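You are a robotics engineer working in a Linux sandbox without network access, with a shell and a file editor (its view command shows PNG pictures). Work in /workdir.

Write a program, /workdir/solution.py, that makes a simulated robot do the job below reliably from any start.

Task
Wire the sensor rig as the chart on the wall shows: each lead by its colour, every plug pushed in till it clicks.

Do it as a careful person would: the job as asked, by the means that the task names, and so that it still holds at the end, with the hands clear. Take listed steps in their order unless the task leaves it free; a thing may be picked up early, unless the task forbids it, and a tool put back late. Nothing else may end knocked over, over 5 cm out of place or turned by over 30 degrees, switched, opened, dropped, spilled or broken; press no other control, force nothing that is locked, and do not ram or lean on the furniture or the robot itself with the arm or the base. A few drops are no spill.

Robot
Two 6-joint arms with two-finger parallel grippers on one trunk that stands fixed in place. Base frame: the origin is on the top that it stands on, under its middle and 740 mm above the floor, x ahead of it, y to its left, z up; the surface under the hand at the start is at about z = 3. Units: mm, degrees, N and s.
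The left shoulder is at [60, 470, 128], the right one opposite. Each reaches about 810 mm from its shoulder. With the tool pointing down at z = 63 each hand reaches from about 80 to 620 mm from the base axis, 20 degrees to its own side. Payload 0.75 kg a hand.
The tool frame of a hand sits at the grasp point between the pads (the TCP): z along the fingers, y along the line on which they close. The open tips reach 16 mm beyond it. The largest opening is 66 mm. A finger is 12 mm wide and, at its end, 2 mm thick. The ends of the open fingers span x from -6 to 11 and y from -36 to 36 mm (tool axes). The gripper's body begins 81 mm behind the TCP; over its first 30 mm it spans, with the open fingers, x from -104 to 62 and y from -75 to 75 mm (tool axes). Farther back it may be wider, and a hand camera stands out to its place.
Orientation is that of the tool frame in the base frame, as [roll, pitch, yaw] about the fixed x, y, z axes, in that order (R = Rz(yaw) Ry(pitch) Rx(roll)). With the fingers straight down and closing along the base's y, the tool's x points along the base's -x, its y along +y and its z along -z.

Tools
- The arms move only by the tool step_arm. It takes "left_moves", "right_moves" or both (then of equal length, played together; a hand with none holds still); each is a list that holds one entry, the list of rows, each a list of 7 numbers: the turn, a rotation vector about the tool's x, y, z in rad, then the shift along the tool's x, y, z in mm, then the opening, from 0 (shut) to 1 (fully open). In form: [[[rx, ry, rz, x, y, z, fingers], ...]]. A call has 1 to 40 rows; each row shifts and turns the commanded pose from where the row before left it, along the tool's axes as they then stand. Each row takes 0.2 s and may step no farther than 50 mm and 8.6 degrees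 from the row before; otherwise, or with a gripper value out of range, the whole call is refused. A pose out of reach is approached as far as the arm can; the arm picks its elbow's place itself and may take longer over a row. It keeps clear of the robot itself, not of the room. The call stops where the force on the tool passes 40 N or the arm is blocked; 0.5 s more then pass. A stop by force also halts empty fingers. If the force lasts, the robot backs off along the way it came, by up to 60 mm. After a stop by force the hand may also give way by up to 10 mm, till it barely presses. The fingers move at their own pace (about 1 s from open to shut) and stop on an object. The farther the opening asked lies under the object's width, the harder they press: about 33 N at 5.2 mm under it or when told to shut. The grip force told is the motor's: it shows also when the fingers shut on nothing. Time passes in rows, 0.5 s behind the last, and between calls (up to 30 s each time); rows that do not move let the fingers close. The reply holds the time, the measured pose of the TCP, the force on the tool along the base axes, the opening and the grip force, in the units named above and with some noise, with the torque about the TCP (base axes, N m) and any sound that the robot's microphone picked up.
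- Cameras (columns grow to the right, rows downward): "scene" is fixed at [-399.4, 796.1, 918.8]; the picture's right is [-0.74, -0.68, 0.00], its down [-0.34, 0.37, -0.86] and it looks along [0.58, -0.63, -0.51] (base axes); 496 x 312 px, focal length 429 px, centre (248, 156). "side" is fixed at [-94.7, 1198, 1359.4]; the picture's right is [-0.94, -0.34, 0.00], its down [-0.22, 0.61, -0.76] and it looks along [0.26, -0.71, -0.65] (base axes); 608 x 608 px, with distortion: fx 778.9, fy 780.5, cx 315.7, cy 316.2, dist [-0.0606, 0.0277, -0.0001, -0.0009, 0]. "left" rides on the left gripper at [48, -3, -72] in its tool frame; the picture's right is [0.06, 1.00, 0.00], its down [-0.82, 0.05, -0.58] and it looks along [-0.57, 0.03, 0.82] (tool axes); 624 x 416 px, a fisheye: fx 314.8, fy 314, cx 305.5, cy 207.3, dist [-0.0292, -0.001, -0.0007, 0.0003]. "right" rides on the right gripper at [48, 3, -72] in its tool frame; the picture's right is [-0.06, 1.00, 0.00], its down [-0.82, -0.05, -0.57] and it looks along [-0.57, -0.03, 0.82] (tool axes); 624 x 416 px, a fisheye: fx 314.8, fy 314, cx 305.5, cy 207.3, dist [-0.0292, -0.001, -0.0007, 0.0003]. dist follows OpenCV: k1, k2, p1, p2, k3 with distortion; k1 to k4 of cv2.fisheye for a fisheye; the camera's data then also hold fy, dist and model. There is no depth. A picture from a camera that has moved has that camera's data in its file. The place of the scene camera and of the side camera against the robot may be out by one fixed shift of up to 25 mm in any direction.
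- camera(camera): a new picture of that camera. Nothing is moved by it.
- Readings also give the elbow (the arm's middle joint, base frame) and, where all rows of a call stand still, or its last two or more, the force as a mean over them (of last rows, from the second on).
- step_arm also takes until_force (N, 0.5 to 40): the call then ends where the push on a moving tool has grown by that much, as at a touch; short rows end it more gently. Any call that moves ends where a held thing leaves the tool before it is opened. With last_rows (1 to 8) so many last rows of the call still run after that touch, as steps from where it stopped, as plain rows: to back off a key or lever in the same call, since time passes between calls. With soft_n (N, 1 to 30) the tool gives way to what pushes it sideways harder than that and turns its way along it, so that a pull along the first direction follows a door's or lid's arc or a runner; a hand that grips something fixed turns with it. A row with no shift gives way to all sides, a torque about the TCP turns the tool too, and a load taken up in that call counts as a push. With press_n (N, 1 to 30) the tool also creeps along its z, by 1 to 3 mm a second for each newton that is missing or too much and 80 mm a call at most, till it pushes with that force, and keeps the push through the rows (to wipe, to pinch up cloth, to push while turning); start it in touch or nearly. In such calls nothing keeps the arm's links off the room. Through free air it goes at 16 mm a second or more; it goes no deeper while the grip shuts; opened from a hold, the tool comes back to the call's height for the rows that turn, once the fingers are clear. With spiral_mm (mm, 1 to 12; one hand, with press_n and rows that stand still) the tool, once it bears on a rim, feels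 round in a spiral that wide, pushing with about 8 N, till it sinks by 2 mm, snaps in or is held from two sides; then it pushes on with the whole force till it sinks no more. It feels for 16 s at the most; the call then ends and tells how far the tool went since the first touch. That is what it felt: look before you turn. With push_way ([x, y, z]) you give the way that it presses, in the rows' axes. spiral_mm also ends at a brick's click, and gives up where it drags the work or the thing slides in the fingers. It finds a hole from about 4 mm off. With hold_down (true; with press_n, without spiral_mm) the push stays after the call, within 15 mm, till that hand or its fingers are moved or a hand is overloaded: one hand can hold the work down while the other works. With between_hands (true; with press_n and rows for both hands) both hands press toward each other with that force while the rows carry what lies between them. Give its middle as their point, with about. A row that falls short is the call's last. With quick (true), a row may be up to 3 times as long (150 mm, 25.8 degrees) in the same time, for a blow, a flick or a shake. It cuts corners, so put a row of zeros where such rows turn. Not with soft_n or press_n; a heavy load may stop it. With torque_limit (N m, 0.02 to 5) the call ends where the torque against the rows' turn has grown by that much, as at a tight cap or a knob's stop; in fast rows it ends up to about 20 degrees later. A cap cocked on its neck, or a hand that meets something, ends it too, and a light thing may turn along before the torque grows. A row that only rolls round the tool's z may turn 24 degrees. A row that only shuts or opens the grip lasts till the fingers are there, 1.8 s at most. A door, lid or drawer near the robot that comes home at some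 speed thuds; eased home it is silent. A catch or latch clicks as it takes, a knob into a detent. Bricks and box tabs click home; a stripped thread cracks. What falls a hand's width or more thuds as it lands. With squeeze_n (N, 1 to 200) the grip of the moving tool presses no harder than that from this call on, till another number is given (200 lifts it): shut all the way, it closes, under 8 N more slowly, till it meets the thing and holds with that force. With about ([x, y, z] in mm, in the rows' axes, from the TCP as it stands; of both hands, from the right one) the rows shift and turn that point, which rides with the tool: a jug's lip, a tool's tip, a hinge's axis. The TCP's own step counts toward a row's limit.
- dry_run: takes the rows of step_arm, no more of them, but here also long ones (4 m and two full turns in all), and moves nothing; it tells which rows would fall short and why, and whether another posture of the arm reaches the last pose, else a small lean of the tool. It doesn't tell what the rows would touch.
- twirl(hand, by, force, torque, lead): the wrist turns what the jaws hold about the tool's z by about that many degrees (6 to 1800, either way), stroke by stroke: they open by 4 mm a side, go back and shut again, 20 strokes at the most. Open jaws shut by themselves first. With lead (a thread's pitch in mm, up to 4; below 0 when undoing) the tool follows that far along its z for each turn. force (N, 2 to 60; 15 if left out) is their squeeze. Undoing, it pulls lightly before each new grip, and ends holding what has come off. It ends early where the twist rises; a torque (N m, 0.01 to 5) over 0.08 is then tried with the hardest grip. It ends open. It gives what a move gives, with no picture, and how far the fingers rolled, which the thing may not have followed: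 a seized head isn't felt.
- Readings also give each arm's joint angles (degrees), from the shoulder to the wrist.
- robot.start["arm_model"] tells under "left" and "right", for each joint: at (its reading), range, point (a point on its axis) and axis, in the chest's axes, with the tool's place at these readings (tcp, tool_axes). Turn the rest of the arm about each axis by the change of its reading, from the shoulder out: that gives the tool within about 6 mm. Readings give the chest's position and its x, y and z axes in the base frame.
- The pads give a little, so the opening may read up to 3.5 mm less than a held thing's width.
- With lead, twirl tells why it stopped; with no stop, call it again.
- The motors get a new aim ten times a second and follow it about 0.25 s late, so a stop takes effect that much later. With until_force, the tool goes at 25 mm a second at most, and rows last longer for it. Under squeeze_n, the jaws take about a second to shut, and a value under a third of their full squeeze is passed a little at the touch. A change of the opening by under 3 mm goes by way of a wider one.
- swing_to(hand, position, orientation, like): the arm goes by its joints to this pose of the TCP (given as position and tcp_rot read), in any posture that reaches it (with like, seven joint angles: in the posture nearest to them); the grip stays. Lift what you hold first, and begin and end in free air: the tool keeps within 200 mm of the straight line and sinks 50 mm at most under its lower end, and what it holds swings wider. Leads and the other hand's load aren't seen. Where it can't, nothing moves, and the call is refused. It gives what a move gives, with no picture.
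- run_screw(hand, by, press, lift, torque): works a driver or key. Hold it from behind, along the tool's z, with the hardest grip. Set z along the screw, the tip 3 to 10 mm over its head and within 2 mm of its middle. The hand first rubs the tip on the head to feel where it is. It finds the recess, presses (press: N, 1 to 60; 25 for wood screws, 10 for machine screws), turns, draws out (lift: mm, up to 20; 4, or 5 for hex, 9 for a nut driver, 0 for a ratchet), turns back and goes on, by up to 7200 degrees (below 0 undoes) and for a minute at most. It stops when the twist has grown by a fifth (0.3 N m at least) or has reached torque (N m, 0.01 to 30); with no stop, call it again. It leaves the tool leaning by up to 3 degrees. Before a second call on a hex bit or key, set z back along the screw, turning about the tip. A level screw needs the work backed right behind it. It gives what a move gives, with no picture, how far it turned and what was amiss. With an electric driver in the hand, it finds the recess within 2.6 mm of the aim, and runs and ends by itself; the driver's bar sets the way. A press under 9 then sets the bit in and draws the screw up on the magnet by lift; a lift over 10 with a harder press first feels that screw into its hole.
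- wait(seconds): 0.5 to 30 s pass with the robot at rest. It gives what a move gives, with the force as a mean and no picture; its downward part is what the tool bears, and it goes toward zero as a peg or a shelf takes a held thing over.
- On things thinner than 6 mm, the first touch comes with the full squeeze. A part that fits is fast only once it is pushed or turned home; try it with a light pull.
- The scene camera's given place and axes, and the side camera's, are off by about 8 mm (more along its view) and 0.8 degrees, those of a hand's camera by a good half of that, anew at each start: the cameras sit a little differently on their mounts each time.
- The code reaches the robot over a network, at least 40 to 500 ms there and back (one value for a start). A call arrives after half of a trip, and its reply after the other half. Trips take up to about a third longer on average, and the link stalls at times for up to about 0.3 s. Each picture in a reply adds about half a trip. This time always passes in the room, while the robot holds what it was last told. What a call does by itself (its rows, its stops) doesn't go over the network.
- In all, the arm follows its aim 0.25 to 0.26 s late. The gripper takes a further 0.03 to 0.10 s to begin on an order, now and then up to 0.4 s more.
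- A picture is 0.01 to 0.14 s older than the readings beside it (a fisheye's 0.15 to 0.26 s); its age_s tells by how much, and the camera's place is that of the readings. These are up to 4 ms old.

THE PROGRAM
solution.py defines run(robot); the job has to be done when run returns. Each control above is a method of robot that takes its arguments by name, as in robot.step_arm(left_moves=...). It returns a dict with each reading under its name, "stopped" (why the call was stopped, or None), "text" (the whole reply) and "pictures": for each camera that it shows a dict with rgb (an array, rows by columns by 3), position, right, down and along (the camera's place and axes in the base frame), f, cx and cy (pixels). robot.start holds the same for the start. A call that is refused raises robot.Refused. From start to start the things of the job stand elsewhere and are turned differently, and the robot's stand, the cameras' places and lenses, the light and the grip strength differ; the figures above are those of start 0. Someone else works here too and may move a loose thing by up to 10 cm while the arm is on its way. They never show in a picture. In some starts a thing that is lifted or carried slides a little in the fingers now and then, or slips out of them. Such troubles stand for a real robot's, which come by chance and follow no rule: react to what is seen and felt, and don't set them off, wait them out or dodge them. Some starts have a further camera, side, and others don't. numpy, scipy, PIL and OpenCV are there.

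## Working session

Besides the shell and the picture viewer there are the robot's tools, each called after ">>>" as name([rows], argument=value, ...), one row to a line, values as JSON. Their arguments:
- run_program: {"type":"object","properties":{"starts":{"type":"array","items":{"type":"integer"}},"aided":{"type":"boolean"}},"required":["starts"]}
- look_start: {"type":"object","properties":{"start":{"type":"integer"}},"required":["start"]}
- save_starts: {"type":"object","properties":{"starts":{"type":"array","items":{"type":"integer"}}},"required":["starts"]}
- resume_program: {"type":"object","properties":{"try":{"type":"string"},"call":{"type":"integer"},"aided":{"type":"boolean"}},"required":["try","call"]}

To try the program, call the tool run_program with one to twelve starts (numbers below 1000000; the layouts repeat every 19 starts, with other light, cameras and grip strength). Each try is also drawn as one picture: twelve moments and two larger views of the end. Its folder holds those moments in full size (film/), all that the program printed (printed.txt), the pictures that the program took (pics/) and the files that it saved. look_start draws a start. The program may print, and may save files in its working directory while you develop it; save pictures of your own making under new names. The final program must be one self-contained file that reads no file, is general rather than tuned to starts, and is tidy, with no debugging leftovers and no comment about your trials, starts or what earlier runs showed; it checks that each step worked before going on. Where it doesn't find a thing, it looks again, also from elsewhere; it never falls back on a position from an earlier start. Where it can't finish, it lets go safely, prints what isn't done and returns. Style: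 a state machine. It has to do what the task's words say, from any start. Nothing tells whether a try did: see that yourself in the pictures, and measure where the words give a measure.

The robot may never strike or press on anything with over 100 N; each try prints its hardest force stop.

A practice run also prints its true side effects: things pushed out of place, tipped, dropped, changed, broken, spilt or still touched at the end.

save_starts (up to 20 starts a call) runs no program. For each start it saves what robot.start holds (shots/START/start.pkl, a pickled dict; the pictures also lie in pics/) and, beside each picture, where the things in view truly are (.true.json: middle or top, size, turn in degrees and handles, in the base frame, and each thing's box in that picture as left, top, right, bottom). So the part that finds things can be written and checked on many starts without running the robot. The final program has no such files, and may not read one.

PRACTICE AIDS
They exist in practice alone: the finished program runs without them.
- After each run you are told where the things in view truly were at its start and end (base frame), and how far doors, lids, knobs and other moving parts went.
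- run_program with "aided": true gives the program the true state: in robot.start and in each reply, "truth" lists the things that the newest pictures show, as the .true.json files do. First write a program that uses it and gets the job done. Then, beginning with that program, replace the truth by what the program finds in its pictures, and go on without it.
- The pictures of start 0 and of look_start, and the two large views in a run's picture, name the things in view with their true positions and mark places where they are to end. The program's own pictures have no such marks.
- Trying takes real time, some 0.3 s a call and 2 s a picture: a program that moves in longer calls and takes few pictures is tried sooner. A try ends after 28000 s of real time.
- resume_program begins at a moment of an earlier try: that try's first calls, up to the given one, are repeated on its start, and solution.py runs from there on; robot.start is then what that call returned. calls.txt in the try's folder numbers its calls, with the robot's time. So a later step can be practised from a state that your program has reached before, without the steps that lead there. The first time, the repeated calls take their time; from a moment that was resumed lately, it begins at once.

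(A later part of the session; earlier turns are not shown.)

View /workdir/runs/074_start600064/film.png

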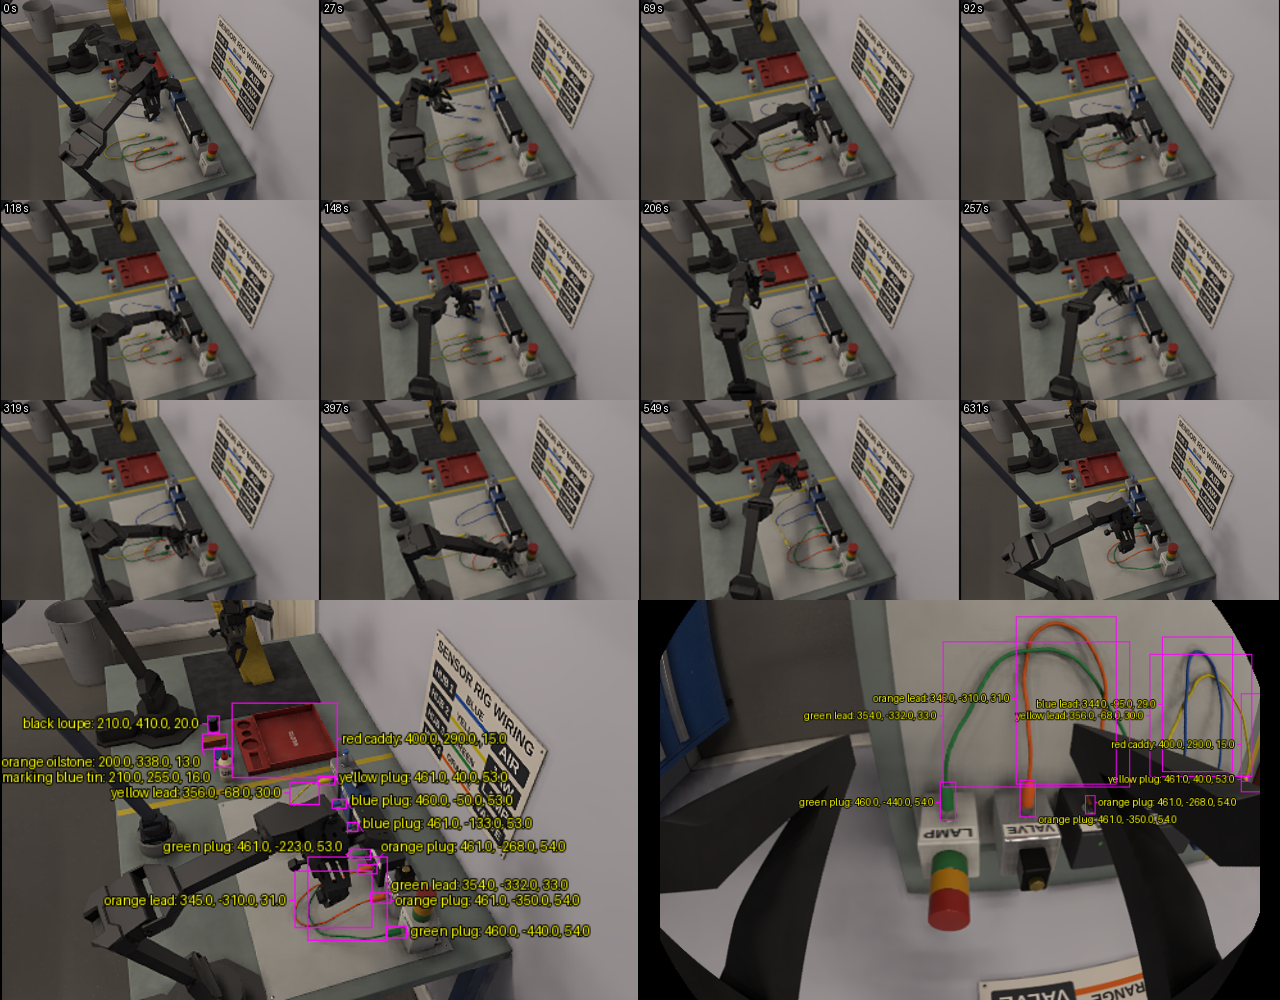

